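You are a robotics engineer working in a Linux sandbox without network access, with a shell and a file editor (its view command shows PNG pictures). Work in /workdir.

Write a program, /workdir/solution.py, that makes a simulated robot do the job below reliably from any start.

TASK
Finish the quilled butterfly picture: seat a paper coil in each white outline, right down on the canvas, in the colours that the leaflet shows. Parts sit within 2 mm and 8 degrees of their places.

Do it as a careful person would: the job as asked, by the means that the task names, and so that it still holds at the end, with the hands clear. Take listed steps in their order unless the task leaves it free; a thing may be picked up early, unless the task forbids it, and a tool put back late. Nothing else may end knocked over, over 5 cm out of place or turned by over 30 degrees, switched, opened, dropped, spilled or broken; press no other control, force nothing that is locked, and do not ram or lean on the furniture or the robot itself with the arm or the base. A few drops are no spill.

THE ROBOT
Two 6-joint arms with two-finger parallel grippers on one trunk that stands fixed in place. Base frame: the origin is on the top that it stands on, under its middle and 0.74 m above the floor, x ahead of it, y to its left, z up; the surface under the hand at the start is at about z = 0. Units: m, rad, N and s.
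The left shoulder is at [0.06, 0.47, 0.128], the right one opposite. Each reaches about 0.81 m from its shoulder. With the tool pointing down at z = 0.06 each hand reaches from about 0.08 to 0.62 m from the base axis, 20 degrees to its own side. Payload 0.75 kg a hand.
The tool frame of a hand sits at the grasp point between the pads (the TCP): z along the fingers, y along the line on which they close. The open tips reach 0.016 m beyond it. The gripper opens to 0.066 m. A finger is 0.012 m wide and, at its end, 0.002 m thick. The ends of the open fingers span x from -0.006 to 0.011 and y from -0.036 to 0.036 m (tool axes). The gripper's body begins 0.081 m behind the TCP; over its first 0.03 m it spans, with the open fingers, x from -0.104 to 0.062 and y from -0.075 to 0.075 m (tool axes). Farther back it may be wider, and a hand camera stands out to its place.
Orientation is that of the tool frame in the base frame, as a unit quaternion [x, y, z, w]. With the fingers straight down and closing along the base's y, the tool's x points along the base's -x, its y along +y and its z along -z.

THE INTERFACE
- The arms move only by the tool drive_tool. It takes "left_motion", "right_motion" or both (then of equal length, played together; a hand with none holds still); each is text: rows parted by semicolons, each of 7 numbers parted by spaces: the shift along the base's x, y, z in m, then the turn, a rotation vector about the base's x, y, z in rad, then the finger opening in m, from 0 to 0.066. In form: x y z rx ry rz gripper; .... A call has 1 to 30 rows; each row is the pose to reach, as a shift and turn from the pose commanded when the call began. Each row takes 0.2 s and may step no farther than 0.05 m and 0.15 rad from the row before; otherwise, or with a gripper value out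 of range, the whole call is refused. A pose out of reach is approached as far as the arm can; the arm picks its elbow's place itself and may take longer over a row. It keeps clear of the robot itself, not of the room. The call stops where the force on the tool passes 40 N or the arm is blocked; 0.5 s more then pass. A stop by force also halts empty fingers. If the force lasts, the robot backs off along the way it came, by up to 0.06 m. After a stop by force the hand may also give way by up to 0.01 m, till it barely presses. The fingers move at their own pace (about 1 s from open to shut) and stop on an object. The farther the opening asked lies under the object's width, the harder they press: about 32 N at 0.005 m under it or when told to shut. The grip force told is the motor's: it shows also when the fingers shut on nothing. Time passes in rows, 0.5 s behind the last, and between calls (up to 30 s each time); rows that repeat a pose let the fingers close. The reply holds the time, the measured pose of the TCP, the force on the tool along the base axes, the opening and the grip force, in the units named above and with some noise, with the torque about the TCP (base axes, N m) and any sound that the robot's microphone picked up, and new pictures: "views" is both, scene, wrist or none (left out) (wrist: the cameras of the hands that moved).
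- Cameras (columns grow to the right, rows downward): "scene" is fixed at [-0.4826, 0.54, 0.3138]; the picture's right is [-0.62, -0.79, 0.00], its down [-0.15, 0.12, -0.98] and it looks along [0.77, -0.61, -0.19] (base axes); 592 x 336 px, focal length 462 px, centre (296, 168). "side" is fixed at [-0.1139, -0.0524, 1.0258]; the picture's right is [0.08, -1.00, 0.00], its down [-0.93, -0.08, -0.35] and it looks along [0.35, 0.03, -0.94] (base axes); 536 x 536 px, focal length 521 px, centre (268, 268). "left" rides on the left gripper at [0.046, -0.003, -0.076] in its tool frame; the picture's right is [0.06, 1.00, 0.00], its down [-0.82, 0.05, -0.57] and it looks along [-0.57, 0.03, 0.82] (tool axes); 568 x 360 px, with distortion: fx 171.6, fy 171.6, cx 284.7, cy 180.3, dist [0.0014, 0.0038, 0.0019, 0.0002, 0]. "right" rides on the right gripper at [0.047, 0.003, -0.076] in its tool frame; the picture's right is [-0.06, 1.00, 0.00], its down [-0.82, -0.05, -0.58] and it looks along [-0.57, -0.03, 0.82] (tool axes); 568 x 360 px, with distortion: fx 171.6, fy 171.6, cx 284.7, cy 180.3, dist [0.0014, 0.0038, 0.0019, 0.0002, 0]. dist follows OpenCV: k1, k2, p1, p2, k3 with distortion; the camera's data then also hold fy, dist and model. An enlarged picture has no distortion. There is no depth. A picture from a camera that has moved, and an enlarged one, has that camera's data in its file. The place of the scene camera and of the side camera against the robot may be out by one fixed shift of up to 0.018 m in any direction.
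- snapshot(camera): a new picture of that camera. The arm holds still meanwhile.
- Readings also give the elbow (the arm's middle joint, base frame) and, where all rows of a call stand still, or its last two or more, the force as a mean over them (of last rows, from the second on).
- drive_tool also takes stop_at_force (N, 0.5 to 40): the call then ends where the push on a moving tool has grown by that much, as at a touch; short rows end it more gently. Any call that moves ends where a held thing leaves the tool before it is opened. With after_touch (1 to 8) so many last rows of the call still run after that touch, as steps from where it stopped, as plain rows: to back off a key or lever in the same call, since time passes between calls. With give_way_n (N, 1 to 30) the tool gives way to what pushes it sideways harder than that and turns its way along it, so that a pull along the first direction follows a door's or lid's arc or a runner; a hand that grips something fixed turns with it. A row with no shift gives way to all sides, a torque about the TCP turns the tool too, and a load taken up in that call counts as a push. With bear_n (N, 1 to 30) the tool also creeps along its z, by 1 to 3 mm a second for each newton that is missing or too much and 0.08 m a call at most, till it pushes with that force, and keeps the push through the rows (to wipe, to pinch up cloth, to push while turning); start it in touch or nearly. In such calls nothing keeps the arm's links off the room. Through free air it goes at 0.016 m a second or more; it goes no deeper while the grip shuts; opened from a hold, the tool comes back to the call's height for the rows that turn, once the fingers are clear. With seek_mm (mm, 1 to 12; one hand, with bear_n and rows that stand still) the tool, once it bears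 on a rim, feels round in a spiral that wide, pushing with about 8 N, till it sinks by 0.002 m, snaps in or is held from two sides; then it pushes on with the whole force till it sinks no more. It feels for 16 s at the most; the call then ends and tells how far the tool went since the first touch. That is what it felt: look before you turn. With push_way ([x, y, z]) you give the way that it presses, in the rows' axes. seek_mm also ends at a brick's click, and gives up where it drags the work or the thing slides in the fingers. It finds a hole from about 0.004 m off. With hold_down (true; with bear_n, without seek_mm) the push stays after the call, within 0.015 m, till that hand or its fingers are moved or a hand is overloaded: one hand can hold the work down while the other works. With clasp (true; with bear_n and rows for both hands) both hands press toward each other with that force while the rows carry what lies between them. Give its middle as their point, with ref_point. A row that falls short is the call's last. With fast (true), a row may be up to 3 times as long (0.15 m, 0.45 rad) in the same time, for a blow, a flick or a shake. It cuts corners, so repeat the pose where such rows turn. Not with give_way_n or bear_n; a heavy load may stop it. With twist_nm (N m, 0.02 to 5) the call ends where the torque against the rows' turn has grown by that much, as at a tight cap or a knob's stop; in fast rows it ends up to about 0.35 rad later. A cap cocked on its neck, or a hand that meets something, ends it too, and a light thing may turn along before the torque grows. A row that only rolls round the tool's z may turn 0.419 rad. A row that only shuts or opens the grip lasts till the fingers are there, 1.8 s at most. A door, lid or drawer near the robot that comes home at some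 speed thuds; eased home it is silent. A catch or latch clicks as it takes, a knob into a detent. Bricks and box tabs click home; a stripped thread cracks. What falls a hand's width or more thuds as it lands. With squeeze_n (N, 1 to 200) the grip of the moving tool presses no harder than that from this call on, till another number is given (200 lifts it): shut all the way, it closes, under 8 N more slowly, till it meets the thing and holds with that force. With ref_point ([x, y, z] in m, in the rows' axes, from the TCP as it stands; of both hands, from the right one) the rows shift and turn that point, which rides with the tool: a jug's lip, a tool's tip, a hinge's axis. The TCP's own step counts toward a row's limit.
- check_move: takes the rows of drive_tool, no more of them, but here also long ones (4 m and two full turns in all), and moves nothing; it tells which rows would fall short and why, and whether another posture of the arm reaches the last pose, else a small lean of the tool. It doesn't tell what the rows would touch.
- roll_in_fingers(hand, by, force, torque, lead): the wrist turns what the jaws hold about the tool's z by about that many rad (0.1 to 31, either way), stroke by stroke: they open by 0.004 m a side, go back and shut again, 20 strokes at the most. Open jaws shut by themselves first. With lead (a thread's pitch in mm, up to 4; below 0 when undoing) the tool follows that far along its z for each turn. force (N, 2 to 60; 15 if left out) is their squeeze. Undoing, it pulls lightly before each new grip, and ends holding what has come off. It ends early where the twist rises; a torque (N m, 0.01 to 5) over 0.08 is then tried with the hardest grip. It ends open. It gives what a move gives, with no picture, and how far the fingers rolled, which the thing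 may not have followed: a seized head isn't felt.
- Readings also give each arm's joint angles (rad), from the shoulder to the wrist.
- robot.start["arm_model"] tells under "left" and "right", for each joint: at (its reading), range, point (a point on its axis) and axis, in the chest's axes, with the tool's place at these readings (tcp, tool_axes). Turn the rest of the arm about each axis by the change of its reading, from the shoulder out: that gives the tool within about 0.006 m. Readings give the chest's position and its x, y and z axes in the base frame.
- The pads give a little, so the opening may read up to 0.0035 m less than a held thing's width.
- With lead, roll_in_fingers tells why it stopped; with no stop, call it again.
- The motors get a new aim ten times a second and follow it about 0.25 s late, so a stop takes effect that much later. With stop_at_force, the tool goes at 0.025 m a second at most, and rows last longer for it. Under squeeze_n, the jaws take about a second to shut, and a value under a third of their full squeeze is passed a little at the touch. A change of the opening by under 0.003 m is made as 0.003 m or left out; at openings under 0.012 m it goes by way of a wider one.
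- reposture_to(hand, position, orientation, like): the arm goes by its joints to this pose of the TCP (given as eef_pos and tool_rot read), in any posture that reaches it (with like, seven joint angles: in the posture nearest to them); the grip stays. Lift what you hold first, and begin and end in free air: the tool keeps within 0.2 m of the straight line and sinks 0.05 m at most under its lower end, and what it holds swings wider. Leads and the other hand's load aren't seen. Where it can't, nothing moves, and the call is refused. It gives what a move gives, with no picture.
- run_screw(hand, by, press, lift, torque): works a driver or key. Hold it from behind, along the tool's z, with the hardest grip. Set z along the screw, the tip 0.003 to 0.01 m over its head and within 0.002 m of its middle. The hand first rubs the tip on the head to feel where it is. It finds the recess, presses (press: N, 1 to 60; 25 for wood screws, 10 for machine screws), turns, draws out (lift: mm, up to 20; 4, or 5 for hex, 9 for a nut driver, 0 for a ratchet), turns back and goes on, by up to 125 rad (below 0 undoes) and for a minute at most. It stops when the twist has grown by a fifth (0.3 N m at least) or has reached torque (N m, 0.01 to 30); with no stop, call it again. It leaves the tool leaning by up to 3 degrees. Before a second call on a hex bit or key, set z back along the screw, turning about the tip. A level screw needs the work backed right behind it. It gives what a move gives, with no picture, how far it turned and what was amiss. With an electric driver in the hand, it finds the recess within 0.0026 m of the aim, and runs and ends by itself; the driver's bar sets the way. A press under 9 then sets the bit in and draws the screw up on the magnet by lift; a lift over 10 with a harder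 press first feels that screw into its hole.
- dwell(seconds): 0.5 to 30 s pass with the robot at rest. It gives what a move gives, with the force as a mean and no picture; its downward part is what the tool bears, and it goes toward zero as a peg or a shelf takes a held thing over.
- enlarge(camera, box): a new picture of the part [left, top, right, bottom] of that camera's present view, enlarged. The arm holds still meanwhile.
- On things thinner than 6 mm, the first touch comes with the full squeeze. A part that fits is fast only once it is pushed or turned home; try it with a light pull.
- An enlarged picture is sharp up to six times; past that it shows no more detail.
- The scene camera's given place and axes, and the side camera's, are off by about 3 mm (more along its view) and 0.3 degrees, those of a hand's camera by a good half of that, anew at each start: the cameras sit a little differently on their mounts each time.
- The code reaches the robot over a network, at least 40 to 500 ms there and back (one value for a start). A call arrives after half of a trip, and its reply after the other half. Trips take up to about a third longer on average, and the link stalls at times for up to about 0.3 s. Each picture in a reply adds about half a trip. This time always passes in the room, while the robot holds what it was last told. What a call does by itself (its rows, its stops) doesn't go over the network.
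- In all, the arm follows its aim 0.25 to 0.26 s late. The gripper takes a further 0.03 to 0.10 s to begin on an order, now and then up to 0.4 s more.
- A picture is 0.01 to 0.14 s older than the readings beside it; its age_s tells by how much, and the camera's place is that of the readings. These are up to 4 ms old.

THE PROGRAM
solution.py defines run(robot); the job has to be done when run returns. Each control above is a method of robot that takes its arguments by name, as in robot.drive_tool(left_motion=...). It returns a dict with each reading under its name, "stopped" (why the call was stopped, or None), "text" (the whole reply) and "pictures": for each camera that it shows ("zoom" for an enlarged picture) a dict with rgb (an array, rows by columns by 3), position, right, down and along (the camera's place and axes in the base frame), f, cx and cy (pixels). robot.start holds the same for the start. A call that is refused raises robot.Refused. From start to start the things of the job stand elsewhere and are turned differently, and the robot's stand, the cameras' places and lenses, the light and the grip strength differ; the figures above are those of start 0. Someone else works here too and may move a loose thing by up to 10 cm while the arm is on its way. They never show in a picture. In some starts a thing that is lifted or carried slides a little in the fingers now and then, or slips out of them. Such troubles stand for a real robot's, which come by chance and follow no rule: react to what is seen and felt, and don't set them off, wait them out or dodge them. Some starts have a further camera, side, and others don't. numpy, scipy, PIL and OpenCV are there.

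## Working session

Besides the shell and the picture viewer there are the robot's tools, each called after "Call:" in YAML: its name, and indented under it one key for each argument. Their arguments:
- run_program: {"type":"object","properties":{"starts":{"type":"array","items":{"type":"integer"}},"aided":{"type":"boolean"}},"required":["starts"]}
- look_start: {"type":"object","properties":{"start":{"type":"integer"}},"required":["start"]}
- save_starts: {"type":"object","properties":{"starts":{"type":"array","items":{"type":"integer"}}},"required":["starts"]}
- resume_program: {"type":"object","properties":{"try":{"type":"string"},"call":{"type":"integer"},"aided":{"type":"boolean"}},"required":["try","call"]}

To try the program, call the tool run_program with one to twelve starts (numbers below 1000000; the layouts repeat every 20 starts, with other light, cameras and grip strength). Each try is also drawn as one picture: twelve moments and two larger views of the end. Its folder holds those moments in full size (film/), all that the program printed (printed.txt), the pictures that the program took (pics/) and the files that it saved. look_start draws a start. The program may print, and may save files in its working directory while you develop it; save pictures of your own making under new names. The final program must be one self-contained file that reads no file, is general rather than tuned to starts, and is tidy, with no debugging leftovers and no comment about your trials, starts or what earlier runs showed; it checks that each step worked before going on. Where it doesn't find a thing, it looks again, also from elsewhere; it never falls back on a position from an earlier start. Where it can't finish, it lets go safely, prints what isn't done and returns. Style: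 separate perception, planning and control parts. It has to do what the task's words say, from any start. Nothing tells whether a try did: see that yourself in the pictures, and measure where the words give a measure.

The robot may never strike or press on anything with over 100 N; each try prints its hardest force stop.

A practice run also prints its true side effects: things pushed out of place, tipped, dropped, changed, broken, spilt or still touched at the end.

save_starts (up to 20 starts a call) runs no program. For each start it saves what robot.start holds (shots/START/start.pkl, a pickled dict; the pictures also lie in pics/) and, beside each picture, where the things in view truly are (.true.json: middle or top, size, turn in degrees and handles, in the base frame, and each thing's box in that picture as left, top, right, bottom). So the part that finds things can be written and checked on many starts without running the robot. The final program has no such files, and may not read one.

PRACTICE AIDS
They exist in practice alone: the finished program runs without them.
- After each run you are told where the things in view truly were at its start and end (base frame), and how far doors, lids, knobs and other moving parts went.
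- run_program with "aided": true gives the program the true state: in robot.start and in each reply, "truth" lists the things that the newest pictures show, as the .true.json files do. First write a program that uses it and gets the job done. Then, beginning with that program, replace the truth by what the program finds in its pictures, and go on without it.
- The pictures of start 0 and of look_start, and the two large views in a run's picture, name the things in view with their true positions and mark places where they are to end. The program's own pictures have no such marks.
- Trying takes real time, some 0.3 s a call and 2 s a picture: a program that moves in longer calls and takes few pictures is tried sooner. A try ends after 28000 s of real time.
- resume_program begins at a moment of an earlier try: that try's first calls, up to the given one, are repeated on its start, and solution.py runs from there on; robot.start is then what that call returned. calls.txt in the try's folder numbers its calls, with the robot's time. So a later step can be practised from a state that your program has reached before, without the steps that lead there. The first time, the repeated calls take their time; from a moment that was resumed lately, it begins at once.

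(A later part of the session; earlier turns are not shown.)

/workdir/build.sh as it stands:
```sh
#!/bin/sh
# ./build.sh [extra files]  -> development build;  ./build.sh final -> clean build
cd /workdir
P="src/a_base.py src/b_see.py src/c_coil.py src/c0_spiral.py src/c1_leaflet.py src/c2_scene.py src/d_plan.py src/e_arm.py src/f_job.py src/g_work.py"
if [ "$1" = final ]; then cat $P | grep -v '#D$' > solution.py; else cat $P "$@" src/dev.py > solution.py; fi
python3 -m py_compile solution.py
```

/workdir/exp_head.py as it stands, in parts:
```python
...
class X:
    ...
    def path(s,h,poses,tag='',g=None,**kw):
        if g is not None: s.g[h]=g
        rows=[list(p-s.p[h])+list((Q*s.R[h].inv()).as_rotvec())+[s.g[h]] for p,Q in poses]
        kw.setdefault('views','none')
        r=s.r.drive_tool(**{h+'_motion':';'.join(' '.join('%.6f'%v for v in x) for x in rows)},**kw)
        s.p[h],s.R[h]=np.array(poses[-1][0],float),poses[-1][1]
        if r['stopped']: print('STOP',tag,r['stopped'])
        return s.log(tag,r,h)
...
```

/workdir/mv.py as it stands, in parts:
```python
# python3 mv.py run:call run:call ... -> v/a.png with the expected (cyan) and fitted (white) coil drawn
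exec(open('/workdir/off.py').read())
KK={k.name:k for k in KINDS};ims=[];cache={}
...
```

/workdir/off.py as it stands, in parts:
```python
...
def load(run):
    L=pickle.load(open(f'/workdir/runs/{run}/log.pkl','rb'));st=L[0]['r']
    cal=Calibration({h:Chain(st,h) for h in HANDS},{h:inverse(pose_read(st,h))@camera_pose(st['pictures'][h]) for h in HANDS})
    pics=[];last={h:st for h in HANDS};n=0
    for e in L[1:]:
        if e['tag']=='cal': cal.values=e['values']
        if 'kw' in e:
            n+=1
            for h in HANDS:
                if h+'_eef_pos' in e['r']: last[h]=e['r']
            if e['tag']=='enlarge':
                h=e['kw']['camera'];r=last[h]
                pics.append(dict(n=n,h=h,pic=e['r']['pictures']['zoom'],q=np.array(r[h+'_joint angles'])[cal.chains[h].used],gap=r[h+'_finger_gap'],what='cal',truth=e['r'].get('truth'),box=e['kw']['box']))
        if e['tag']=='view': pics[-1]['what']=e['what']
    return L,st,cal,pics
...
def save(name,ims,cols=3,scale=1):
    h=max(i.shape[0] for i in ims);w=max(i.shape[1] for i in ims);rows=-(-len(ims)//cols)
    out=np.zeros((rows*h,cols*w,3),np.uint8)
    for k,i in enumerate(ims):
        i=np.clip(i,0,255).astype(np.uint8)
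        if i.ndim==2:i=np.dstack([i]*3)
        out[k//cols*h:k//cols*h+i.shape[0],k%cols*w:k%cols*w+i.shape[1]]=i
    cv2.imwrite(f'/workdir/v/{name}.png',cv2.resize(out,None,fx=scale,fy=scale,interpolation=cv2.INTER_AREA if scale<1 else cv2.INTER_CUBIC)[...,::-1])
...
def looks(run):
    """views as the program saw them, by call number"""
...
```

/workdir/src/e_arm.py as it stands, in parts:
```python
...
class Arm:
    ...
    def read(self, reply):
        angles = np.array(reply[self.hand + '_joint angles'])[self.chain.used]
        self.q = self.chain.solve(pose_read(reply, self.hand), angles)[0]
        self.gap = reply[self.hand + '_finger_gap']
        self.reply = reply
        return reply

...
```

```bash
cd /workdir; cat src/g_work.py; ./build.sh
```

```text
# ======================================================================================================
# Control: moving one coil
# ======================================================================================================

APPROACH_HEIGHT = 0.04
HOVER_HEIGHT = WALL_HEIGHT + 10 * MM
# The hand sinks as its fingers close, by this share of its distance from the shoulder.
SINKING = 0.004
# Where the coil is aimed, in the frame of its outline, on the first and on later attempts to seat it.
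SEATING_AIMS = MM * np.array([(0, 0), (0, 0), (-0.6, 0), (0.6, 0), (0, 0.6), (0, -0.6)])


class Lost(Exception):
    """The coil is no longer where it was, on the table or in the fingers."""


class Transfer:
    """Carries out one move, and checks each step of it."""

    def __init__(self, bench, planner, move):
        self.bench, self.planner, self.move = bench, planner, move
        self.scene, self.space = bench.scene, bench.space
        self.arm, self.coil = bench.use(move.hand), move.coil
        self.source = self.coil.pose
        self.canvas = bench.calibration.canvas
        self.held = None
        self.spiral_error = np.eye(4)

    def run(self):
        """Tells whether the move went as planned, or has only to be planned anew."""
        if not self.approach():
            return self.give_up(self.source)
        if self.is_outdated():
            return True
        if not self.take():
            return self.give_up(self.source)
        if self.move.outline is None:
            return self.set_down(self.move.goal) or self.give_up(self.move.goal)
        if not self.seat():
            self.put_aside()
            return False
        self.release()
        return self.confirm()

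    def give_up(self, pose):
        """Has the planner avoid this grasp for a coil at that pose."""
        self.planner.avoid(self.arm.hand, pose @ self.move.grasp.grip)
        return False

    def measure_lying(self):
        if not self.scene.locate(self.arm.look(self.coil.middle, 0.16), self.coil):
            raise Lost

    def is_outdated(self):
        """Whether the coil lies so differently from the plan that the grasp has to be chosen anew."""
        change, grasp = offset(self.source, self.coil.pose), self.move.grasp
        tool = self.coil.pose @ grasp.grip
        _, cost = self.space.rate(self.arm.hand, tool[None], grasp.opening, self.coil, slack=0.06)
        return norm(change[:2]) > 9 * MM or norm(change[3:5]) > 0.1 or abs(change[5]) > 0.25 or cost[0] >= NO_WAY

    def approach(self):
        """Brings the open hand over the coil."""
        arm, grasp = self.arm, self.move.grasp
        goal = self.coil.pose @ grasp.grip
        above = arm.chain.solve(raised(goal, APPROACH_HEIGHT), arm.chain.solve(goal)[0])[0]
        if not self.bench.travel(arm, above, grasp.opening):
            return False
        self.measure_lying()
        return True

    def reach(self):
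        """Lowers the open fingers round the coil, and tells whether they got there."""
        arm, grip = self.arm, self.move.grasp.grip
        if not arm.go(raised(self.coil.pose @ grip, 0.018)):
            return False
        self.measure_lying()
        goal = raised(self.coil.pose @ grip, SINKING * norm(self.coil.middle - arm.chain.shoulder))
        error = offset(arm.tool, goal)
        print('    stage', error * U)  #D
        if norm(error[:2]) > 4.5 * MM or norm(error[3:]) > 0.1 or not arm.shift(error[:3] + (0.0, 0.0, 7 * MM)):
            return False
        for _ in range(2):
            moved = arm.shift(offset(arm.tool, goal)[:3])
            error = offset(arm.tool, goal)
            print('    down', error * U)  #D
            if error[2] > -1 * MM or not moved:
                break
        return abs(error[2]) < 2 * MM and norm(error[:2]) < 3 * MM

    def take(self):
        """Grips the coil and lifts it."""
        arm, coil = self.arm, self.coil
        for _ in range(3):
            if self.reach():
                break
            STAT.append('r')  #D
            arm.rise(APPROACH_HEIGHT - offset(coil.pose @ self.move.grasp.grip, arm.tool)[2])
        else:
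            return False
        self.source = coil.pose
        arm.grip(0.0)
        print('    grip', arm.gap, arm.reply[arm.hand + '_grip_force'])  #D
        if not self.grips():
            self.release()
            self.give_up(self.source)
            raise Lost
        view = arm.look(coil.middle, 0.1)
        follow_coil(view, coil, spreads(5 * MM, 1 * MM, SLIGHT_TILT, 0.13), spreads(8 * MM, 2 * MM, 0.13, 0.7))
        self.held = inverse(arm.tool) @ coil.pose
        self.lift()
        return True

    def grips(self):
        return self.arm.gap > 0.6 * self.coil.kind.width

    def check_grip(self):
        self.coil.pose = self.arm.tool @ self.held
        if not self.grips():
            print('# DROP', ncall(), show(self.coil.pose))  #D
            self.held = None
            self.arm.rise(max(TRAVEL_HEIGHT - self.coil.pose[2, 3], 0.01))
            raise Lost

    def lift(self):
        self.arm.rise(max(TRAVEL_HEIGHT - (self.arm.tool @ self.held)[2, 3], 0.01))
        self.check_grip()

    def bring(self, goal):
        """Carries the coil to the place high over the goal, and tells whether it got there."""
        tool = raised(goal, TRAVEL_HEIGHT - goal[2, 3]) @ inverse(self.held)
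        q, cost = self.space.rate(self.arm.hand, tool[None], self.arm.gap, self.coil, slack=0.06)
        arrived = cost[0] < NO_WAY and self.bench.travel(self.arm, q[0], spare=self.coil)
        self.check_grip()
        return arrived

    def lower(self, goal, height):
        """Shifts the coil's middle to that height over where the goal has it."""
        middle = (self.coil.kind.centre, 0.0, 0.0)
        self.arm.shift(carry(raised(goal, height), middle) - carry(self.arm.tool @ self.held, middle))
        print('    lower', show(inverse(goal) @ self.arm.tool @ self.held), self.arm.reply[self.arm.hand + '_force'])  #D

    def view_held(self):
        """Finds the held coil, which may have slid or tipped, by its spiral. Gives the view, or None."""
        self.check_grip()
        view = self.arm.look(self.coil.middle, 0.12)
        choices = spreads(4 * MM, 2 * MM, SLIGHT_TILT, 0.07), spreads(10 * MM, 5 * MM, 0.37, 0.19)
        return view if follow_coil(view, self.coil, *choices) else None

    def measure_held(self):
        """Measures the held coil by its edges, and the canvas under it in the same view, and tells if it could."""
        view = self.view_held()
        if view is None:
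            return False
        others = [other.corners() for other in self.scene.coils if other is not self.coil]
        fit = fit_coil(view, self.coil, spreads(2 * MM, 1.5 * MM, 0.015, 0.05), 1.5 * MM, others, exact=True)
        print('    exact', fit and (fit.visible, round(fit.share, 2)), fit and offset(self.coil.pose, fit.pose) * U)  #D
        self.spiral_error = inverse(self.coil.pose) @ fit.pose if fit else np.eye(4)
        self.coil.pose = self.coil.pose @ self.spiral_error
        self.held = inverse(view.tool) @ self.coil.pose
        self.canvas = self.scene.canvas_in(view, self.canvas)
        return True

    def tip_height(self):
        """How far the fingers end above the coil's foot."""
        return min(carry(inverse(self.held), finger_corners(side, self.arm.gap))[:, 2].min() for side in (-1, 1))

    def seat(self):
        """Lines the coil up and lowers it, again and again until it has gone right down into its outline."""
        place = inverse(self.canvas) @ self.move.goal
        for aim in SEATING_AIMS:
            print('  --', ncall(), aim * 1e3)  #D
            if not self.bring(self.canvas @ place):
                break
            if not self.measure_held() or self.tip_height() < 4.5 * MM:
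                STAT.append('tips%.1f' % (self.tip_height() * 1e3))  #D
                return False
            aimed = place @ rigid((*aim, 0.0))
            if self.hover(aimed):
                self.lower(self.canvas @ aimed, WALL_HEIGHT + 3 * MM)
                self.lower(self.canvas @ aimed, -2 * MM)
                if self.is_down(self.canvas @ place):
                    return True
            else: STAT.append('h')  #D
            self.lift()
        return self.give_up(self.move.goal)

    def hover(self, place):
        """Holds the coil close over that place of the canvas, and tells whether it is lined up with it."""
        self.arm.go(raised(self.canvas @ place, HOVER_HEIGHT) @ inverse(self.held))
        seen = self.measure_held()
        error = offset(self.coil.pose, self.canvas @ place)
        print('    hover', error * U, 'tips %.1f' % (self.tip_height() * 1e3))  #D
        return seen and norm(error[:2]) < 3.5 * MM and norm(error[3:5]) < 0.05 and abs(error[5]) < 0.025

    def is_down(self, goal):
        """Whether the held coil's foot is on the canvas all round, or as near it as the fingers let it get."""
        view = self.view_held()
        if view is None:
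            STAT.append('t')  #D
            return False
        self.coil.pose = self.coil.pose @ self.spiral_error
        self.held = inverse(view.tool) @ self.coil.pose
        print('   ', ncall(), 'contact', show(inverse(goal) @ self.coil.pose), 'foot %.1f' % (foot_height(self.coil, goal) * 1e3))  #D
        STAT.append('%.1f' % (foot_height(self.coil, goal) * 1e3))  #D
        return foot_height(self.coil, goal) < 1.5 * MM + max(WALL_HEIGHT - self.tip_height(), 0.0)

    def release(self):
        self.arm.grip(min(max(self.arm.gap, self.coil.kind.width) + 0.009, FULL_OPENING))
        self.held = None
        self.arm.rise(APPROACH_HEIGHT)

    def confirm(self):
        """Looks at the coil that was let go, if need be from aside too, and tells whether it sits in its outline."""
        def is_seated(view):
            return self.scene.check_seat(view, self.scene.canvas_in(view, self.canvas), self.move.outline, self.coil)

        if is_seated(self.arm.look(self.coil.middle, 0.14)):
            return True
        STAT.append('again')  #D
        view = self.bench.close_up(self.coil.middle)
        if view and is_seated(view):
            return True
        STAT.append('UNSEATED')  #D
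        if not (view and self.scene.locate(view, self.coil)):
            raise Lost
        return False

    def place_below(self):
        return levelled(self.coil.pose, self.scene.ground(self.coil.middle))

    def set_down(self, goal):
        """Puts the coil down at the goal and tells so, or else back where it came from."""
        arrived = self.bring(goal)
        if not arrived:
            goal = self.source
            if not self.bring(goal):
                goal = self.place_below()
        if self.view_held():
            self.held = inverse(self.arm.tool) @ self.coil.pose
        self.arm.go(raised(goal, 0.016) @ inverse(self.held))
        self.lower(goal, 6 * MM)
        self.lower(goal, -1.5 * MM)
        self.check_grip()
        self.release()
        self.coil.pose = goal
        self.measure_lying()
        return arrived

    def put_aside(self):
        """Puts the coil down on a free place, to be taken afresh."""
        grasp = Grasp(inverse(self.held), self.move.grasp.opening, 0.0)
        goal = self.planner.resting_place(self.arm.hand, grasp, self.coil)
        self.set_down(self.source if goal is None else goal)


class Righting(Transfer):
    """Brings a toppled coil to a free place, and pushes it over there if it stands on its side."""
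    OPENING = 0.05
    # The way of the pushing fingertip: how far it is past the coil's near face, and how far over the coil's top.
    PUSH = MM * np.array([(-4, -12), (5, -3), (15, 0), (26, 0)])

    def run(self):
        if not (self.approach() and self.take()):
            return self.give_up(self.source)
        goal = self.move.goal if self.bring(self.move.goal) else self.place_below()
        standing = self.arm.gap < COIL_HEIGHT + 2.5 * MM
        self.arm.go(raised(goal, 0.018) @ inverse(self.held))
        self.lower(goal, 8 * MM)
        self.lower(goal, standing * STANDING_RISE - 1 * MM)
        self.check_grip()
        self.arm.grip(self.OPENING)
        self.held, self.coil.pose = None, goal
        if standing:
            self.push_over(goal[2, 3] + self.coil.kind.width)
        self.arm.rise(APPROACH_HEIGHT)
        if not self.bench.find_again(self.coil):
            raise Lost
        return True

    def measure_lying(self):
        """A toppled coil shows no spiral, so its pose stays as it was found."""

    def grips(self):
        return self.arm.gap > 0.6 * COIL_HEIGHT

    def push_over(self, top):
        STAT.append('push')  #D
        tool = self.arm.tool
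        way, tips = unit(tool[:3, 1] * (1, 1, 0)), carry(tool, FINGER)[:, 2].min()
        touch = way * (self.OPENING - COIL_HEIGHT) / 2 + (0.0, 0.0, top - tips)
        shifts = [touch + way * past + (0.0, 0.0, over) for past, over in self.PUSH]
        self.arm.follow([self.arm.angles_for(rigid(shift) @ tool) for shift in shifts], step=4 * MM)
        self.coil.pose = rigid(way * (COIL_HEIGHT + self.coil.kind.width) / 2) @ self.coil.pose


# ======================================================================================================
# The job
# ======================================================================================================

class Job:
    ROUNDS = 3
    MOST_MOVES = 50
    MOST_FAILURES = 7

    def __init__(self, robot):
        self.bench = Bench(robot)
        self.scene = self.bench.scene
        self.planner = Planner(self.scene, self.bench.space)
        self.refused = robot.Refused
        self.moves_left = self.MOST_MOVES
        self.transfer = None

    def next_move(self):
        """The leaflet asks for the round coil first."""
        coils = [coil for coil in self.scene.loose() if coil.failures < self.MOST_FAILURES]
        outlines = self.scene.open_outlines()
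        first = [outline for outline in outlines if outline.kind is ROUND]
        return self.planner.next_move(coils, first) or self.planner.next_move(coils, outlines)

    def carry_out(self, move):
        print('=====', ncall(), move.hand, move.coil.kind.name, move.coil.colour, 'cost %.2f' % move.cost, move.outline and self.scene.outlines.index(move.outline), show(move.coil.pose), show(move.grasp.grip))  #D
        STAT.append('| %d %s%s' % (ncall(), move.coil.kind.name[0], self.scene.outlines.index(move.outline) if move.outline else '>'))  #D
        self.moves_left -= 1
        self.transfer = (Righting if move.coil.toppled else Transfer)(self.bench, self.planner, move)
        try:
            if not self.transfer.run():
                STAT.append('FAIL')  #D
                move.coil.failures += 1
                self.bench.look_round(move.coil.middle)
                self.bench.search()
        except Lost:
            STAT.append('LOST')  #D
            self.scene.lose(move.coil)
            self.bench.search(move.coil.middle)

    def inspect(self):
        """Looks at every seated coil once more. One that is no longer down in its outline counts as loose."""
        unchecked = [outline for outline in self.scene.outlines if outline.coil]
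        while unchecked:
            first = unchecked.pop(0)
            view = self.bench.close_up(first.coil.middle)
            if view is None:
                continue
            canvas = self.scene.canvas_in(view, self.bench.calibration.canvas)
            if not self.scene.check_seat(view, canvas, first, first.coil):
                STAT.append('REDO%d' % self.scene.outlines.index(first))  #D
                first.coil = None
            shown = [outline for outline in unchecked if view.shows(outline.coil.corners()).all()]
            for outline in shown:
                if self.scene.check_seat(view, canvas, outline, outline.coil):
                    unchecked.remove(outline)

    def run(self):
        self.bench.prepare()
        for _ in range(self.ROUNDS):
            self.bench.search()
            while self.moves_left and (move := self.next_move()):
                self.carry_out(move)
            STAT.append('| %d' % ncall())  #D
            self.inspect()
            if not self.scene.open_outlines():
                break
            self.bench.recheck()
        self.bench.look_at(self.bench.active.hand, self.bench.calibration.canvas[:3, 3] + (0, 0, WALL_TOP), 0.25, 0.42, 0.0)  #D
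        note('final')  #D

    def withdraw(self):
        """Puts down what is still in the hand, and takes the hand out of the way."""
        if self.transfer and self.transfer.held is not None:
            with suppress(Lost, self.refused):
                self.transfer.put_aside()
        with suppress(self.refused):
            self.bench.park()


def run(robot):
    job = Job(robot)
    try:
        job.run()
    except Exception as trouble:
        print('Not done: %s (%s).' % (trouble, type(trouble).__name__))
        print(''.join('# ' + line + '\n' for line in _tb.format_exc().split('\n')))  #D
    job.withdraw()
    for outline in job.scene.open_outlines():
        print('Not done: a %s outline has no coil.' % outline.kind.name)
```

Call:
run_program:
  starts: [500006]

```text
start 500006: the program ran to its end; ended at 1035 s after 597 calls; force stops 0; side effects: none; picture: runs/039_start500006/film.png
truly, at the start (base frame, m): round coil middle [0.191, 0.278, 0.008], turned -173.0 degrees; petal coil middle [0.485, 0.422, 0.008], turned 67.0 degrees; petal coil middle [0.346, 0.4, 0.008], turned -44.0 degrees; petal coil middle [0.182, -0.127, 0.008], turned 154.0 degrees; petal coil middle [0.114, 0.256, 0.008], turned 78.0 degrees; petal coil middle [0.331, -0.192, 0.008], turned -58.0 degrees; petal coil middle [0.518, 0.309, 0.008], turned -28.0 degrees; leaf coil middle [0.517, -0.008, 0.008], turned -72.0 degrees; leaf coil middle [0.432, -0.137, 0.008], turned -171.0 degrees; wing coil middle [0.299, -0.101, 0.008], turned -162.0 degrees; wing coil middle [0.171, -0.276, 0.008], turned 9.0 degrees; outlined canvas middle [0.33, 0.07, 0.011], turned -90.0 degrees; leaflet middle [0.674, -0.029, 0.133], turned -84.0 degrees
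truly, at the end (base frame, m): round coil middle [0.191, 0.278, 0.008], turned -173.0 degrees; petal coil middle [0.485, 0.422, 0.008], turned 67.0 degrees; petal coil middle [0.374, 0.149, 0.025], turned 61.0 degrees; petal coil middle [0.395, 0.112, 0.025], turned 1.0 degrees; petal coil middle [0.114, 0.256, 0.008], turned 78.0 degrees; petal coil middle [0.373, 0.075, 0.025], turned -61.0 degrees; petal coil middle [0.332, 0.075, 0.025], turned -120.0 degrees; leaf coil middle [0.255, 0.095, 0.025], turned 80.0 degrees; leaf coil middle [0.278, 0.024, 0.025], turned 125.0 degrees; wing coil middle [0.366, -0.023, 0.025], turned -90.0 degrees; wing coil middle [0.383, 0.013, 0.025], turned 40.0 degrees; outlined canvas middle [0.331, 0.07, 0.011], turned -90.0 degrees
Not done: a round outline has no coil.
Not done: a petal outline has no coil.
Not done: a petal outline has no coil.
Not done: a wing outline has no coil.
Not done: a wing outline has no coil.
# s s x s s x s x s s s s x s s s s x s s s s s s s s s x s s s x s s s s s s s s s x s s s s s s | 188 l9 -0.9 | 207 w8 -0.0 | 226 p3 c c h c c 0.2 | 254 p6 0.6 | 273 w7 3.3 -0.3 | 302 p> | 319 p1 -2.6 | 339 p> | 357 p2 c 0.9 | 378 l10 -0.4 | 400 REDO7 REDO8 s s s s s s s s s s s s s x x s s s s s s s s s x s s s x s s s s s s s s x x s s s s s s s | 525 w8 -0.3 c | 545 w7 LOST s s x s x s s x s | 572 REDO8 | 586 || 597 calls
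```

```bash
cd /workdir; cat > /tmp/a.py <<'E'
exec(open('/workdir/off.py').read())
L,cal,V=looks('039_start500006')
print(cal.gains)
ns=sorted(V)
print(ns[:40])
ims=[]
for n in ns[:24]:
    im=V[n].rgb.clip(0,255).astype(np.uint8).copy();cv2.putText(im,'%d %s'%(n,V[n].hand),(5,30),0,1,(255,0,0),2);ims.append(im)
save('a',ims,4,.6)
E
python3 /tmp/a.py
```

```text
{'left': array([0.948, 0.956, 1.096]), 'right': array([0.985, 1.005, 1.01 ])}
[4, 6, 8, 11, 13, 15, 17, 19, 21, 23, 25, 27, 29, 31, 33, 35, 38, 40, 42, 44, 46, 48, 50, 52, 54, 56, 58, 60, 62, 64, 66, 68, 70, 72, 74, 76, 78, 80, 83, 86]
```

View /workdir/v/a.png

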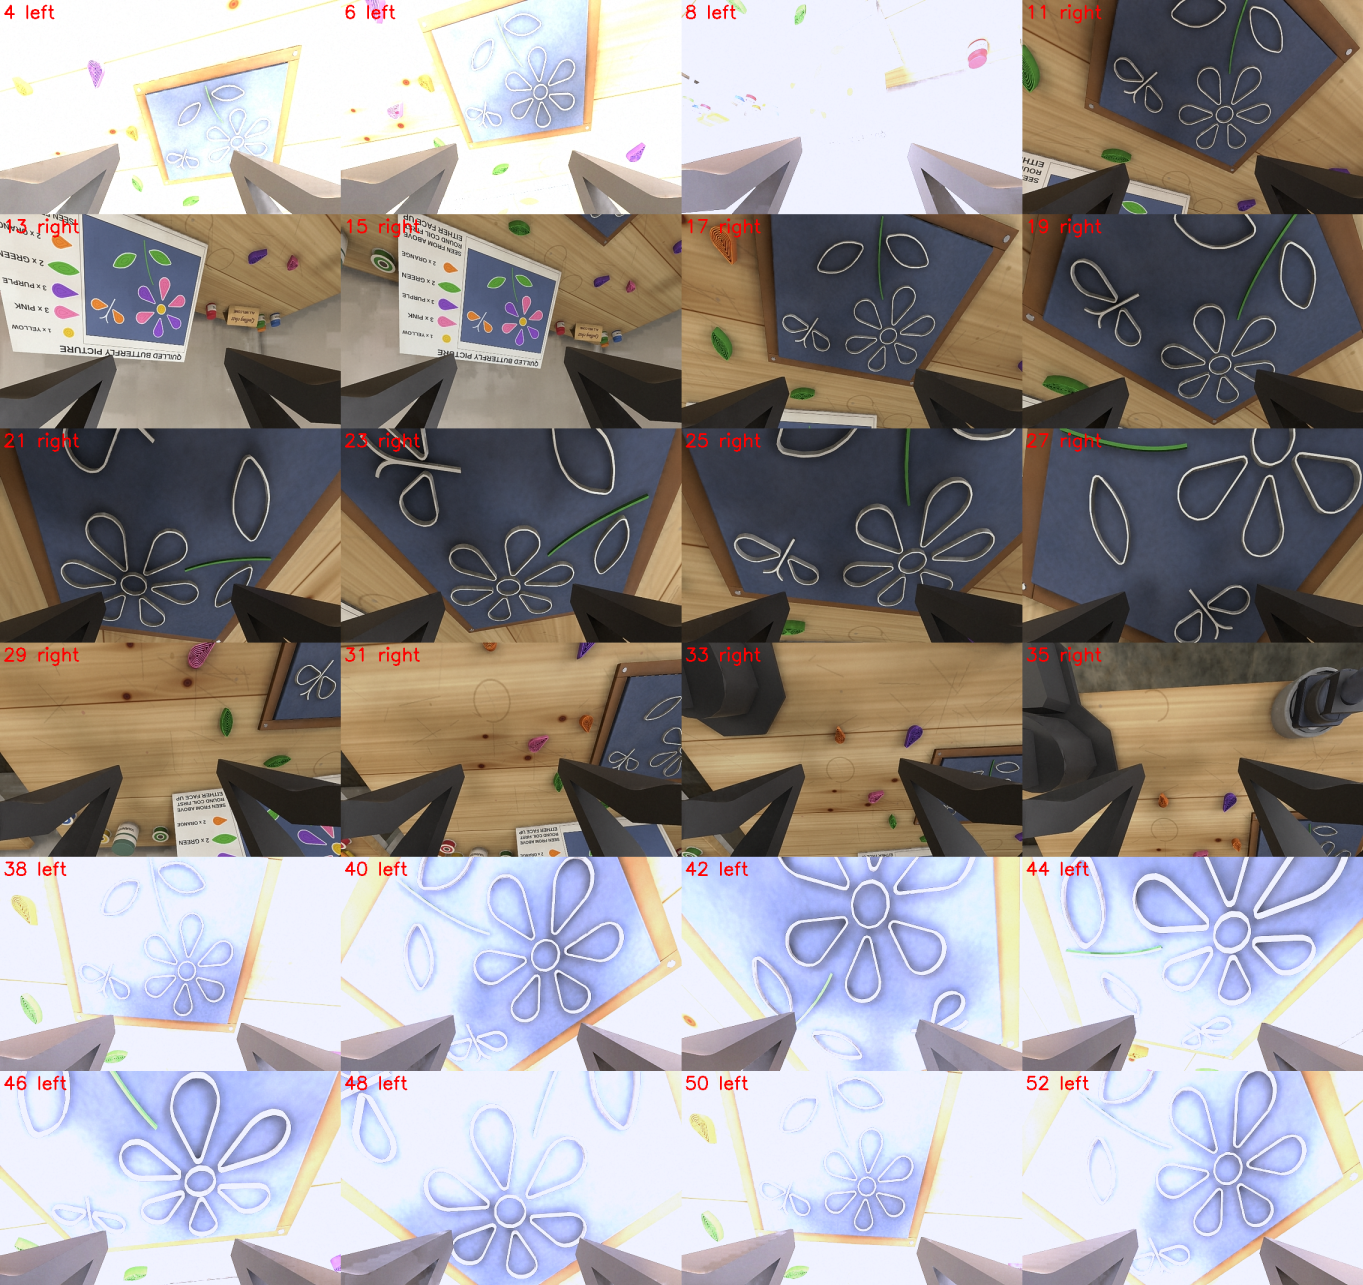

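```bash
cd /workdir; cat > /tmp/a.py <<'E'
exec(open('/workdir/off.py').read())
L,cal,V=looks('039_start500006')
st=L[0]['r']
print({k:{kk:vv for kk,vv in v.items() if kk!='rgb'} for k,v in st['pictures'].items()})
ims=[st['pictures'][k]['rgb'] for k in st['pictures']]
ns=[n for n in sorted(V) if V[n].hand=='left' and n>53]
print(ns)
ims=[cv2.resize(i,(568,360)) for i in ims]
for n in ns[:21]:
    im=V[n].picture['rgb'].copy();cv2.putText(im,'%d %s'%(n,V[n].hand),(5,30),0,1,(255,0,0),2);ims.append(im)
save('a',ims,4,.6)
E
python3 /tmp/a.py; ls shots | wc -l; ls shots | head -80 | tr '\n' ' '; ls runs | wc -l; du -sh runs; df -h /workdir | tail -1; nproc
```

```text
{'scene': {'position': array([-0.242, -0.561,  0.517]), 'right': array([ 0.775, -0.632,  0.   ]), 'down': array([-0.304, -0.373, -0.877]), 'along': array([ 0.554,  0.679, -0.481]), 'f': 404.2, 'cx': 296.0, 'cy': 168.0, 'age_s': 0.03}, 'right': {'position': array([ 0.308, -0.027,  0.287]), 'right': array([ 0.057,  0.998, -0.013]), 'down': array([ 0.821, -0.04 ,  0.569]), 'along': array([ 0.568, -0.043, -0.822]), 'f': 171.6, 'cx': 284.7, 'cy': 180.3, 'fy': 171.6, 'dist': array([0.001, 0.004, 0.002, 0.   , 0.   ]), 'model': 'radial', 'age_s': 0.021}, 'left': {'position': array([0.238, 0.305, 0.386]), 'right': array([-0.06 ,  0.998,  0.006]), 'down': array([0.822, 0.046, 0.568]), 'along': array([ 0.567,  0.039, -0.823]), 'f': 171.6, 'cx': 284.7, 'cy': 180.3, 'fy': 171.6, 'dist': array([0.001, 0.004, 0.002, 0.   , 0.   ]), 'model': 'radial', 'age_s': 0.043}, 'side': {'position': array([-0.021, -0.002,  1.379]), 'right': array([ 0.293, -0.956,  0.   ]), 'down': array([-0.919, -0.282, -0.274]), 'along': array([ 0.262,  0.08 , -0.962]), 'f': 736.3, 'cx': 268.0, 'cy': 268.0, 'age_s': 0.043}}
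[54, 56, 58, 60, 62, 64, 66, 68, 70, 72, 74, 76, 78, 80, 83, 86, 88, 91, 94, 96, 98, 100, 102, 104, 106, 108, 137, 139, 141, 143, 145, 147, 149, 151, 153, 155, 157, 159, 161, 163, 230, 232, 236, 241, 243, 246, 248, 251, 254, 256, 258, 262, 265, 267, 270, 273, 322, 324, 328, 331, 333, 336, 339, 360, 362, 366, 370, 372, 375, 378, 382, 384, 388, 392, 394, 397, 400, 402, 404, 406, 408, 410, 412, 414, 416, 418, 420, 422, 424, 426, 428, 430, 432, 434, 436, 438, 470, 472, 474, 476, 478, 480, 482, 484, 486, 488, 490, 492, 494, 496, 548, 550, 552, 554, 556, 558, 560, 562, 564, 566, 568, 570, 572, 574, 576, 578, 580, 582, 584, 586, 588, 590, 592, 594, 596]
40
0 1 10 11 12 13 14 15 16 17 18 19 2 20 21 22 23 24 25 26 27 28 29 3 30 31 32 33 34 35 36 37 38 39 4 5 6 7 8 9 124
11G	runs
/dev/vda        252G   17G   65G  21% /
2
```

View /workdir/v/a.png

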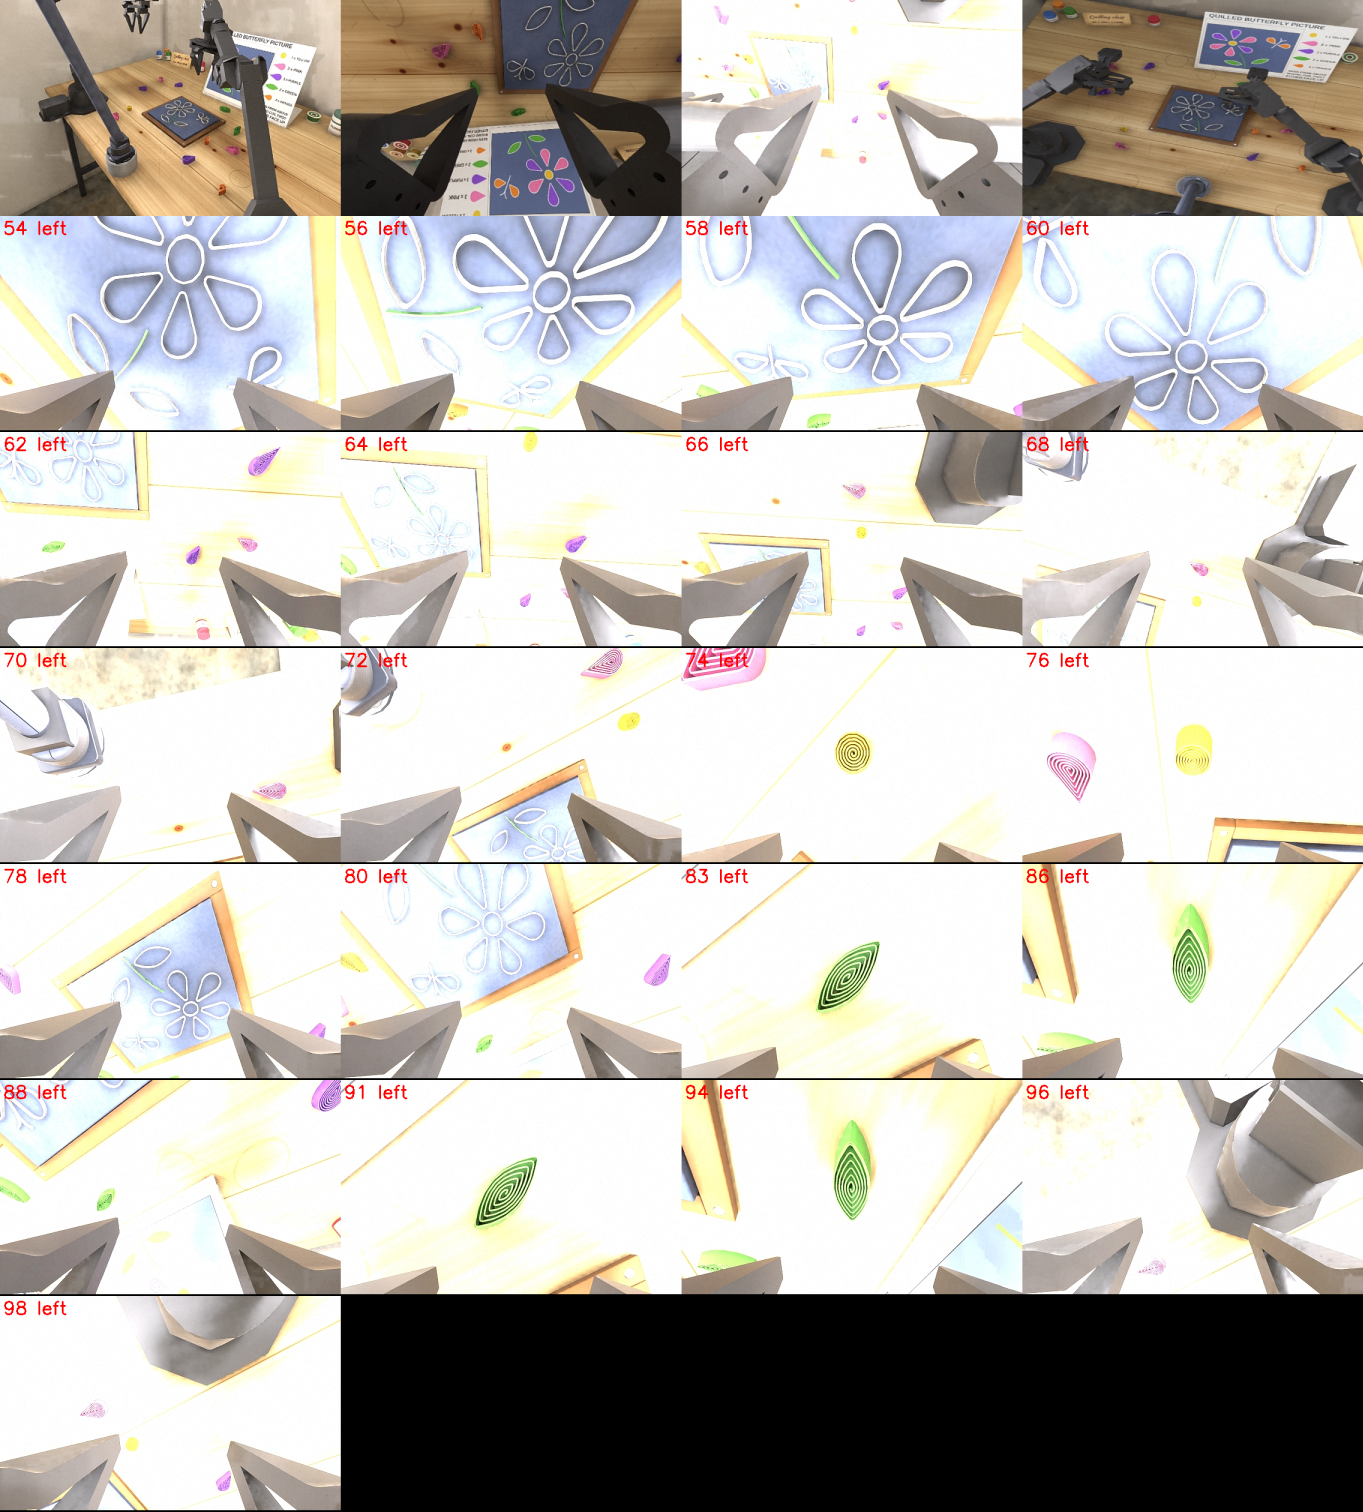

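```bash
cd /workdir; cat > /tmp/expo.py <<'E'
import glob,cv2,numpy as np,sys,os
rows=[]
for d in sorted(glob.glob('shots/*')):
    r=[]
    for c in('left','right','scene','side'):
        f=glob.glob(d+'/pics/*_%s.png'%c)
        if f:
            im=cv2.imread(f[0]);top=im[:150] if c in('left','right') else im
            r.append((np.median(top.mean(2)),(top.min(2)>245).mean(),(top.max(2)>250).mean()))
        else:r.append((0,0,0))
    rows.append((os.path.basename(d),r))
if len(sys.argv)>1:rows=[r for r in rows if int(r[0])>=int(sys.argv[1])]
A=np.array([r for _,r in rows])
for k,c in enumerate(('left','right','scene','side')):
    a=A[:,k][A[:,k,0]>0];print(c,len(a),np.percentile(a[:,0],[0,5,25,50,75,95,100]).round(),np.sort(a[:,2])[-6:].round(2))
for n,r in rows:
    if any(x[2]>.15 or 0<x[0]<45 for x in r): print(n,np.round(r,2).tolist())
E
python3 /tmp/expo.py; ls shots/0 shots/0/pics; ls runs/038_start100000/pics | head -5
```

```text
left 40 [ 96. 103. 113. 124. 138. 153. 156.] [0.01 0.03 0.05 0.05 0.14 0.18]
right 40 [ 83.  97. 116. 128. 142. 156. 157.] [0.06 0.06 0.08 0.09 0.14 0.16]
scene 40 [ 97. 107. 126. 137. 148. 165. 175.] [0.06 0.07 0.09 0.12 0.13 0.17]
side 40 [ 93. 104. 117. 126. 143. 155. 165.] [0.07 0.08 0.1  0.14 0.18 0.19]
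15 [[124.67, 0.0, 0.0], [135.33, 0.0, 0.0], [150.0, 0.0, 0.01], [154.33, 0.04, 0.18]]
24 [[149.33, 0.0, 0.05], [120.33, 0.0, 0.0], [164.67, 0.04, 0.12], [160.33, 0.02, 0.19]]
26 [[138.0, 0.0, 0.0], [156.33, 0.0, 0.0], [175.0, 0.04, 0.17], [154.33, 0.03, 0.07]]
28 [[153.33, 0.0, 0.18], [147.0, 0.0, 0.09], [139.33, 0.0, 0.02], [129.33, 0.0, 0.01]]
33 [[156.0, 0.0, 0.14], [145.0, 0.0, 0.16], [165.0, 0.04, 0.09], [150.67, 0.02, 0.04]]
shots/0:
pics
start.pkl

shots/0/pics:
000_left.json
000_left.png
000_left.true.json
000_right.json
000_right.png
000_right.true.json
000_scene.json
000_scene.png
000_scene.true.json
000_side.json
000_side.png
000_side.true.json
000_left.json
000_left.png
000_right.json
000_right.png
000_scene.json
```

Call:
save_starts:
  starts: [610000,610001,610002,610003,610004,610005,610006,610007,610008,610009,610010,610011,610012,610013,610014,610015,610016,610017,610018,610019]

```text
shots/610000: start.pkl, pics/000_scene.true.json, pics/000_right.true.json, pics/000_left.true.json, pics/000_side.true.json
shots/610001: start.pkl, pics/000_scene.true.json, pics/000_right.true.json, pics/000_left.true.json, pics/000_side.true.json
shots/610002: start.pkl, pics/000_scene.true.json, pics/000_right.true.json, pics/000_left.true.json, pics/000_side.true.json
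shots/610003: start.pkl, pics/000_scene.true.json, pics/000_right.true.json, pics/000_left.true.json, pics/000_side.true.json
shots/610004: start.pkl, pics/000_scene.true.json, pics/000_right.true.json, pics/000_left.true.json, pics/000_side.true.json
shots/610005: start.pkl, pics/000_scene.true.json, pics/000_right.true.json, pics/000_left.true.json, pics/000_side.true.json
shots/610006: start.pkl, pics/000_scene.true.json, pics/000_right.true.json, pics/000_left.true.json, pics/000_side.true.json
shots/610007: start.pkl, pics/000_scene.true.json, pics/000_right.true.json, pics/000_left.true.json, pics/000_side.true.json
shots/610008: start.pkl, pics/000_scene.true.json, pics/000_right.true.json, pics/000_left.true.json, pics/000_side.true.json
shots/610009: start.pkl, pics/000_scene.true.json, pics/000_right.true.json, pics/000_left.true.json, pics/000_side.true.json
shots/610010: start.pkl, pics/000_scene.true.json, pics/000_right.true.json, pics/000_left.true.json, pics/000_side.true.json
shots/610011: start.pkl, pics/000_scene.true.json, pics/000_right.true.json, pics/000_left.true.json, pics/000_side.true.json
shots/610012: start.pkl, pics/000_scene.true.json, pics/000_right.true.json, pics/000_left.true.json, pics/000_side.true.json
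shots/610013: start.pkl, pics/000_scene.true.json, pics/000_right.true.json, pics/000_left.true.json, pics/000_side.true.json
shots/610014: start.pkl, pics/000_scene.true.json, pics/000_right.true.json, pics/000_left.true.json, pics/000_side.true.json
shots/610015: start.pkl, pics/000_scene.true.json, pics/000_right.true.json, pics/000_left.true.json, pics/000_side.true.json
shots/610016: start.pkl, pics/000_scene.true.json, pics/000_right.true.json, pics/000_left.true.json, pics/000_side.true.json
shots/610017: start.pkl, pics/000_scene.true.json, pics/000_right.true.json, pics/000_left.true.json, pics/000_side.true.json
shots/610018: start.pkl, pics/000_scene.true.json, pics/000_right.true.json, pics/000_left.true.json, pics/000_side.true.json
shots/610019: start.pkl, pics/000_scene.true.json, pics/000_right.true.json, pics/000_left.true.json, pics/000_side.true.json
```

```bash
cd /workdir; python3 /tmp/expo.py 1000; cat > /tmp/expo2.py <<'E'
import glob,cv2,numpy as np,sys,os
seen={}
for d in sorted(glob.glob('runs/*')):
    s=d.split('start')[-1]
    r=[]
    for c in('left','right','scene','side'):
        f=glob.glob(d+'/pics/000_%s.png'%c)
        if f:
            im=cv2.imread(f[0]);top=im[:150] if c in('left','right') else im
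            r.append((round(np.median(top.mean(2))),round((top.max(2)>250).mean(),2)))
        else:r.append((0,0))
    seen[s]=r
print(len(seen))
A=np.array(list(seen.values()))
for k in range(4): print(np.sort(A[:,k,0]).astype(int))
E
python3 /tmp/expo2.py
```

```text
left 20 [ 95. 100. 107. 114. 126. 146. 194.] [0.   0.   0.   0.   0.05 0.51]
right 20 [101. 103. 108. 121. 128. 142. 144.] [0. 0. 0. 0. 0. 0.]
scene 20 [ 92. 104. 121. 128. 141. 155. 174.] [0.03 0.04 0.04 0.05 0.06 0.29]
side 20 [ 49.  87. 107. 119. 133. 162. 170.] [0.04 0.07 0.08 0.09 0.21 0.34]
610018 [[131.0, 0.0, 0.0], [125.33, 0.0, 0.0], [153.67, 0.01, 0.05], [170.33, 0.06, 0.34]]
610019 [[193.67, 0.03, 0.51], [119.0, 0.0, 0.0], [174.0, 0.04, 0.29], [162.0, 0.05, 0.21]]
85
[ 92  96  96  98 103 104 104 104 104 105 106 106 108 109 110 110 111 113
 113 114 114 115 115 116 116 116 117 117 118 118 119 119 120 121 121 122
 122 122 126 126 126 126 127 127 127 128 128 128 130 130 132 133 133 133
 133 134 134 135 135 136 136 137 138 138 138 138 138 139 141 142 143 144
 144 146 149 149 150 152 153 153 155 156 161 174 254]
[ 83  95  97  97  98 100 102 103 104 104 105 106 107 107 107 107 108 108
 109 109 109 110 110 110 111 111 112 112 112 113 113 114 114 115 116 116
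 117 117 118 118 119 120 120 120 121 121 121 121 123 123 124 124 124 124
 126 126 130 130 131 132 133 133 133 133 134 135 137 140 141 143 144 144
 145 146 147 147 148 149 150 152 155 156 157 166 170]
[106 107 108 111 112 112 116 117 118 118 119 120 120 121 121 121 121 122
 122 122 124 125 125 125 126 127 127 127 128 128 128 128 130 130 130 130
 130 131 131 131 131 131 131 132 133 133 134 134 135 135 135 136 136 136
 137 138 138 139 139 139 140 140 141 143 143 144 145 146 147 147 148 149
 149 153 154 154 157 161 162 165 165 166 170 175 184]
[ 93  94  98 104 104 105 106 107 108 108 109 110 111 113 114 114 114 116
 116 116 116 117 117 118 118 118 118 119 119 120 120 120 121 121 122 123
 123 124 124 125 125 126 126 127 127 127 128 128 128 129 129 129 129 130
 130 130 131 131 132 133 135 136 137 138 138 138 139 139 139 140 142 143
 144 144 147 147 148 151 151 152 153 154 160 165 169]
```

Call:
save_starts:
  starts: [620020,620021,620022,620023,620024,620025,620026,620027,620028,620029,620030,620031,620032,620033,620034,620035,620036,620037,620038,620039]

```text
shots/620020: start.pkl, pics/000_scene.true.json, pics/000_right.true.json, pics/000_left.true.json, pics/000_side.true.json
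shots/620021: start.pkl, pics/000_scene.true.json, pics/000_right.true.json, pics/000_left.true.json, pics/000_side.true.json
shots/620022: start.pkl, pics/000_scene.true.json, pics/000_right.true.json, pics/000_left.true.json, pics/000_side.true.json
shots/620023: start.pkl, pics/000_scene.true.json, pics/000_right.true.json, pics/000_left.true.json, pics/000_side.true.json
shots/620024: start.pkl, pics/000_scene.true.json, pics/000_right.true.json, pics/000_left.true.json, pics/000_side.true.json
shots/620025: start.pkl, pics/000_scene.true.json, pics/000_right.true.json, pics/000_left.true.json, pics/000_side.true.json
shots/620026: start.pkl, pics/000_scene.true.json, pics/000_right.true.json, pics/000_left.true.json, pics/000_side.true.json
shots/620027: start.pkl, pics/000_scene.true.json, pics/000_right.true.json, pics/000_left.true.json, pics/000_side.true.json
shots/620028: start.pkl, pics/000_scene.true.json, pics/000_right.true.json, pics/000_left.true.json, pics/000_side.true.json
shots/620029: start.pkl, pics/000_scene.true.json, pics/000_right.true.json, pics/000_left.true.json, pics/000_side.true.json
shots/620030: start.pkl, pics/000_scene.true.json, pics/000_right.true.json, pics/000_left.true.json, pics/000_side.true.json
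shots/620031: start.pkl, pics/000_scene.true.json, pics/000_right.true.json, pics/000_left.true.json, pics/000_side.true.json
shots/620032: start.pkl, pics/000_scene.true.json, pics/000_right.true.json, pics/000_left.true.json, pics/000_side.true.json
shots/620033: start.pkl, pics/000_scene.true.json, pics/000_right.true.json, pics/000_left.true.json, pics/000_side.true.json
shots/620034: start.pkl, pics/000_scene.true.json, pics/000_right.true.json, pics/000_left.true.json, pics/000_side.true.json
shots/620035: start.pkl, pics/000_scene.true.json, pics/000_right.true.json, pics/000_left.true.json, pics/000_side.true.json
shots/620036: start.pkl, pics/000_scene.true.json, pics/000_right.true.json, pics/000_left.true.json, pics/000_side.true.json
shots/620037: start.pkl, pics/000_scene.true.json, pics/000_right.true.json, pics/000_left.true.json, pics/000_side.true.json
shots/620038: start.pkl, pics/000_scene.true.json, pics/000_right.true.json, pics/000_left.true.json, pics/000_side.true.json
shots/620039: start.pkl, pics/000_scene.true.json, pics/000_right.true.json, pics/000_left.true.json, pics/000_side.true.json
```

Call:
save_starts:
  starts: [60,61,62,63,64,65,66,67,68,69,70,71,72,73,74,75,76,77,78,79]

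```text
shots/60: start.pkl, pics/000_scene.true.json, pics/000_right.true.json, pics/000_left.true.json, pics/000_side.true.json
shots/61: start.pkl, pics/000_scene.true.json, pics/000_right.true.json, pics/000_left.true.json, pics/000_side.true.json
shots/62: start.pkl, pics/000_scene.true.json, pics/000_right.true.json, pics/000_left.true.json, pics/000_side.true.json
shots/63: start.pkl, pics/000_scene.true.json, pics/000_right.true.json, pics/000_left.true.json, pics/000_side.true.json
shots/64: start.pkl, pics/000_scene.true.json, pics/000_right.true.json, pics/000_left.true.json, pics/000_side.true.json
shots/65: start.pkl, pics/000_scene.true.json, pics/000_right.true.json, pics/000_left.true.json, pics/000_side.true.json
shots/66: start.pkl, pics/000_scene.true.json, pics/000_right.true.json, pics/000_left.true.json, pics/000_side.true.json
shots/67: start.pkl, pics/000_scene.true.json, pics/000_right.true.json, pics/000_left.true.json, pics/000_side.true.json
shots/68: start.pkl, pics/000_scene.true.json, pics/000_right.true.json, pics/000_left.true.json, pics/000_side.true.json
shots/69: start.pkl, pics/000_scene.true.json, pics/000_right.true.json, pics/000_left.true.json, pics/000_side.true.json
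shots/70: start.pkl, pics/000_scene.true.json, pics/000_right.true.json, pics/000_left.true.json, pics/000_side.true.json
shots/71: start.pkl, pics/000_scene.true.json, pics/000_right.true.json, pics/000_left.true.json, pics/000_side.true.json
shots/72: start.pkl, pics/000_scene.true.json, pics/000_right.true.json, pics/000_left.true.json, pics/000_side.true.json
shots/73: start.pkl, pics/000_scene.true.json, pics/000_right.true.json, pics/000_left.true.json, pics/000_side.true.json
shots/74: start.pkl, pics/000_scene.true.json, pics/000_right.true.json, pics/000_left.true.json, pics/000_side.true.json
shots/75: start.pkl, pics/000_scene.true.json, pics/000_right.true.json, pics/000_left.true.json, pics/000_side.true.json
shots/76: start.pkl, pics/000_scene.true.json, pics/000_right.true.json, pics/000_left.true.json, pics/000_side.true.json
shots/77: start.pkl, pics/000_scene.true.json, pics/000_right.true.json, pics/000_left.true.json, pics/000_side.true.json
shots/78: start.pkl, pics/000_scene.true.json, pics/000_right.true.json, pics/000_left.true.json, pics/000_side.true.json
shots/79: start.pkl, pics/000_scene.true.json, pics/000_right.true.json, pics/000_left.true.json, pics/000_side.true.json
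```

Call:
save_starts:
  starts: [731140,731141,731142,731143,731144,731145,731146,731147,731148,731149,731150,731151,731152,731153,731154,731155,731156,731157,731158,731159]

```text
shots/731140: start.pkl, pics/000_scene.true.json, pics/000_right.true.json, pics/000_left.true.json, pics/000_side.true.json
shots/731141: start.pkl, pics/000_scene.true.json, pics/000_right.true.json, pics/000_left.true.json, pics/000_side.true.json
shots/731142: start.pkl, pics/000_scene.true.json, pics/000_right.true.json, pics/000_left.true.json, pics/000_side.true.json
shots/731143: start.pkl, pics/000_scene.true.json, pics/000_right.true.json, pics/000_left.true.json, pics/000_side.true.json
shots/731144: start.pkl, pics/000_scene.true.json, pics/000_right.true.json, pics/000_left.true.json, pics/000_side.true.json
shots/731145: start.pkl, pics/000_scene.true.json, pics/000_right.true.json, pics/000_left.true.json, pics/000_side.true.json
shots/731146: start.pkl, pics/000_scene.true.json, pics/000_right.true.json, pics/000_left.true.json, pics/000_side.true.json
shots/731147: start.pkl, pics/000_scene.true.json, pics/000_right.true.json, pics/000_left.true.json, pics/000_side.true.json
shots/731148: start.pkl, pics/000_scene.true.json, pics/000_right.true.json, pics/000_left.true.json, pics/000_side.true.json
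shots/731149: start.pkl, pics/000_scene.true.json, pics/000_right.true.json, pics/000_left.true.json, pics/000_side.true.json
shots/731150: start.pkl, pics/000_scene.true.json, pics/000_right.true.json, pics/000_left.true.json, pics/000_side.true.json
shots/731151: start.pkl, pics/000_scene.true.json, pics/000_right.true.json, pics/000_left.true.json, pics/000_side.true.json
shots/731152: start.pkl, pics/000_scene.true.json, pics/000_right.true.json, pics/000_left.true.json, pics/000_side.true.json
shots/731153: start.pkl, pics/000_scene.true.json, pics/000_right.true.json, pics/000_left.true.json, pics/000_side.true.json
shots/731154: start.pkl, pics/000_scene.true.json, pics/000_right.true.json, pics/000_left.true.json, pics/000_side.true.json
shots/731155: start.pkl, pics/000_scene.true.json, pics/000_right.true.json, pics/000_left.true.json, pics/000_side.true.json
shots/731156: start.pkl, pics/000_scene.true.json, pics/000_right.true.json, pics/000_left.true.json, pics/000_side.true.json
shots/731157: start.pkl, pics/000_scene.true.json, pics/000_right.true.json, pics/000_left.true.json, pics/000_side.true.json
shots/731158: start.pkl, pics/000_scene.true.json, pics/000_right.true.json, pics/000_left.true.json, pics/000_side.true.json
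shots/731159: start.pkl, pics/000_scene.true.json, pics/000_right.true.json, pics/000_left.true.json, pics/000_side.true.json
```

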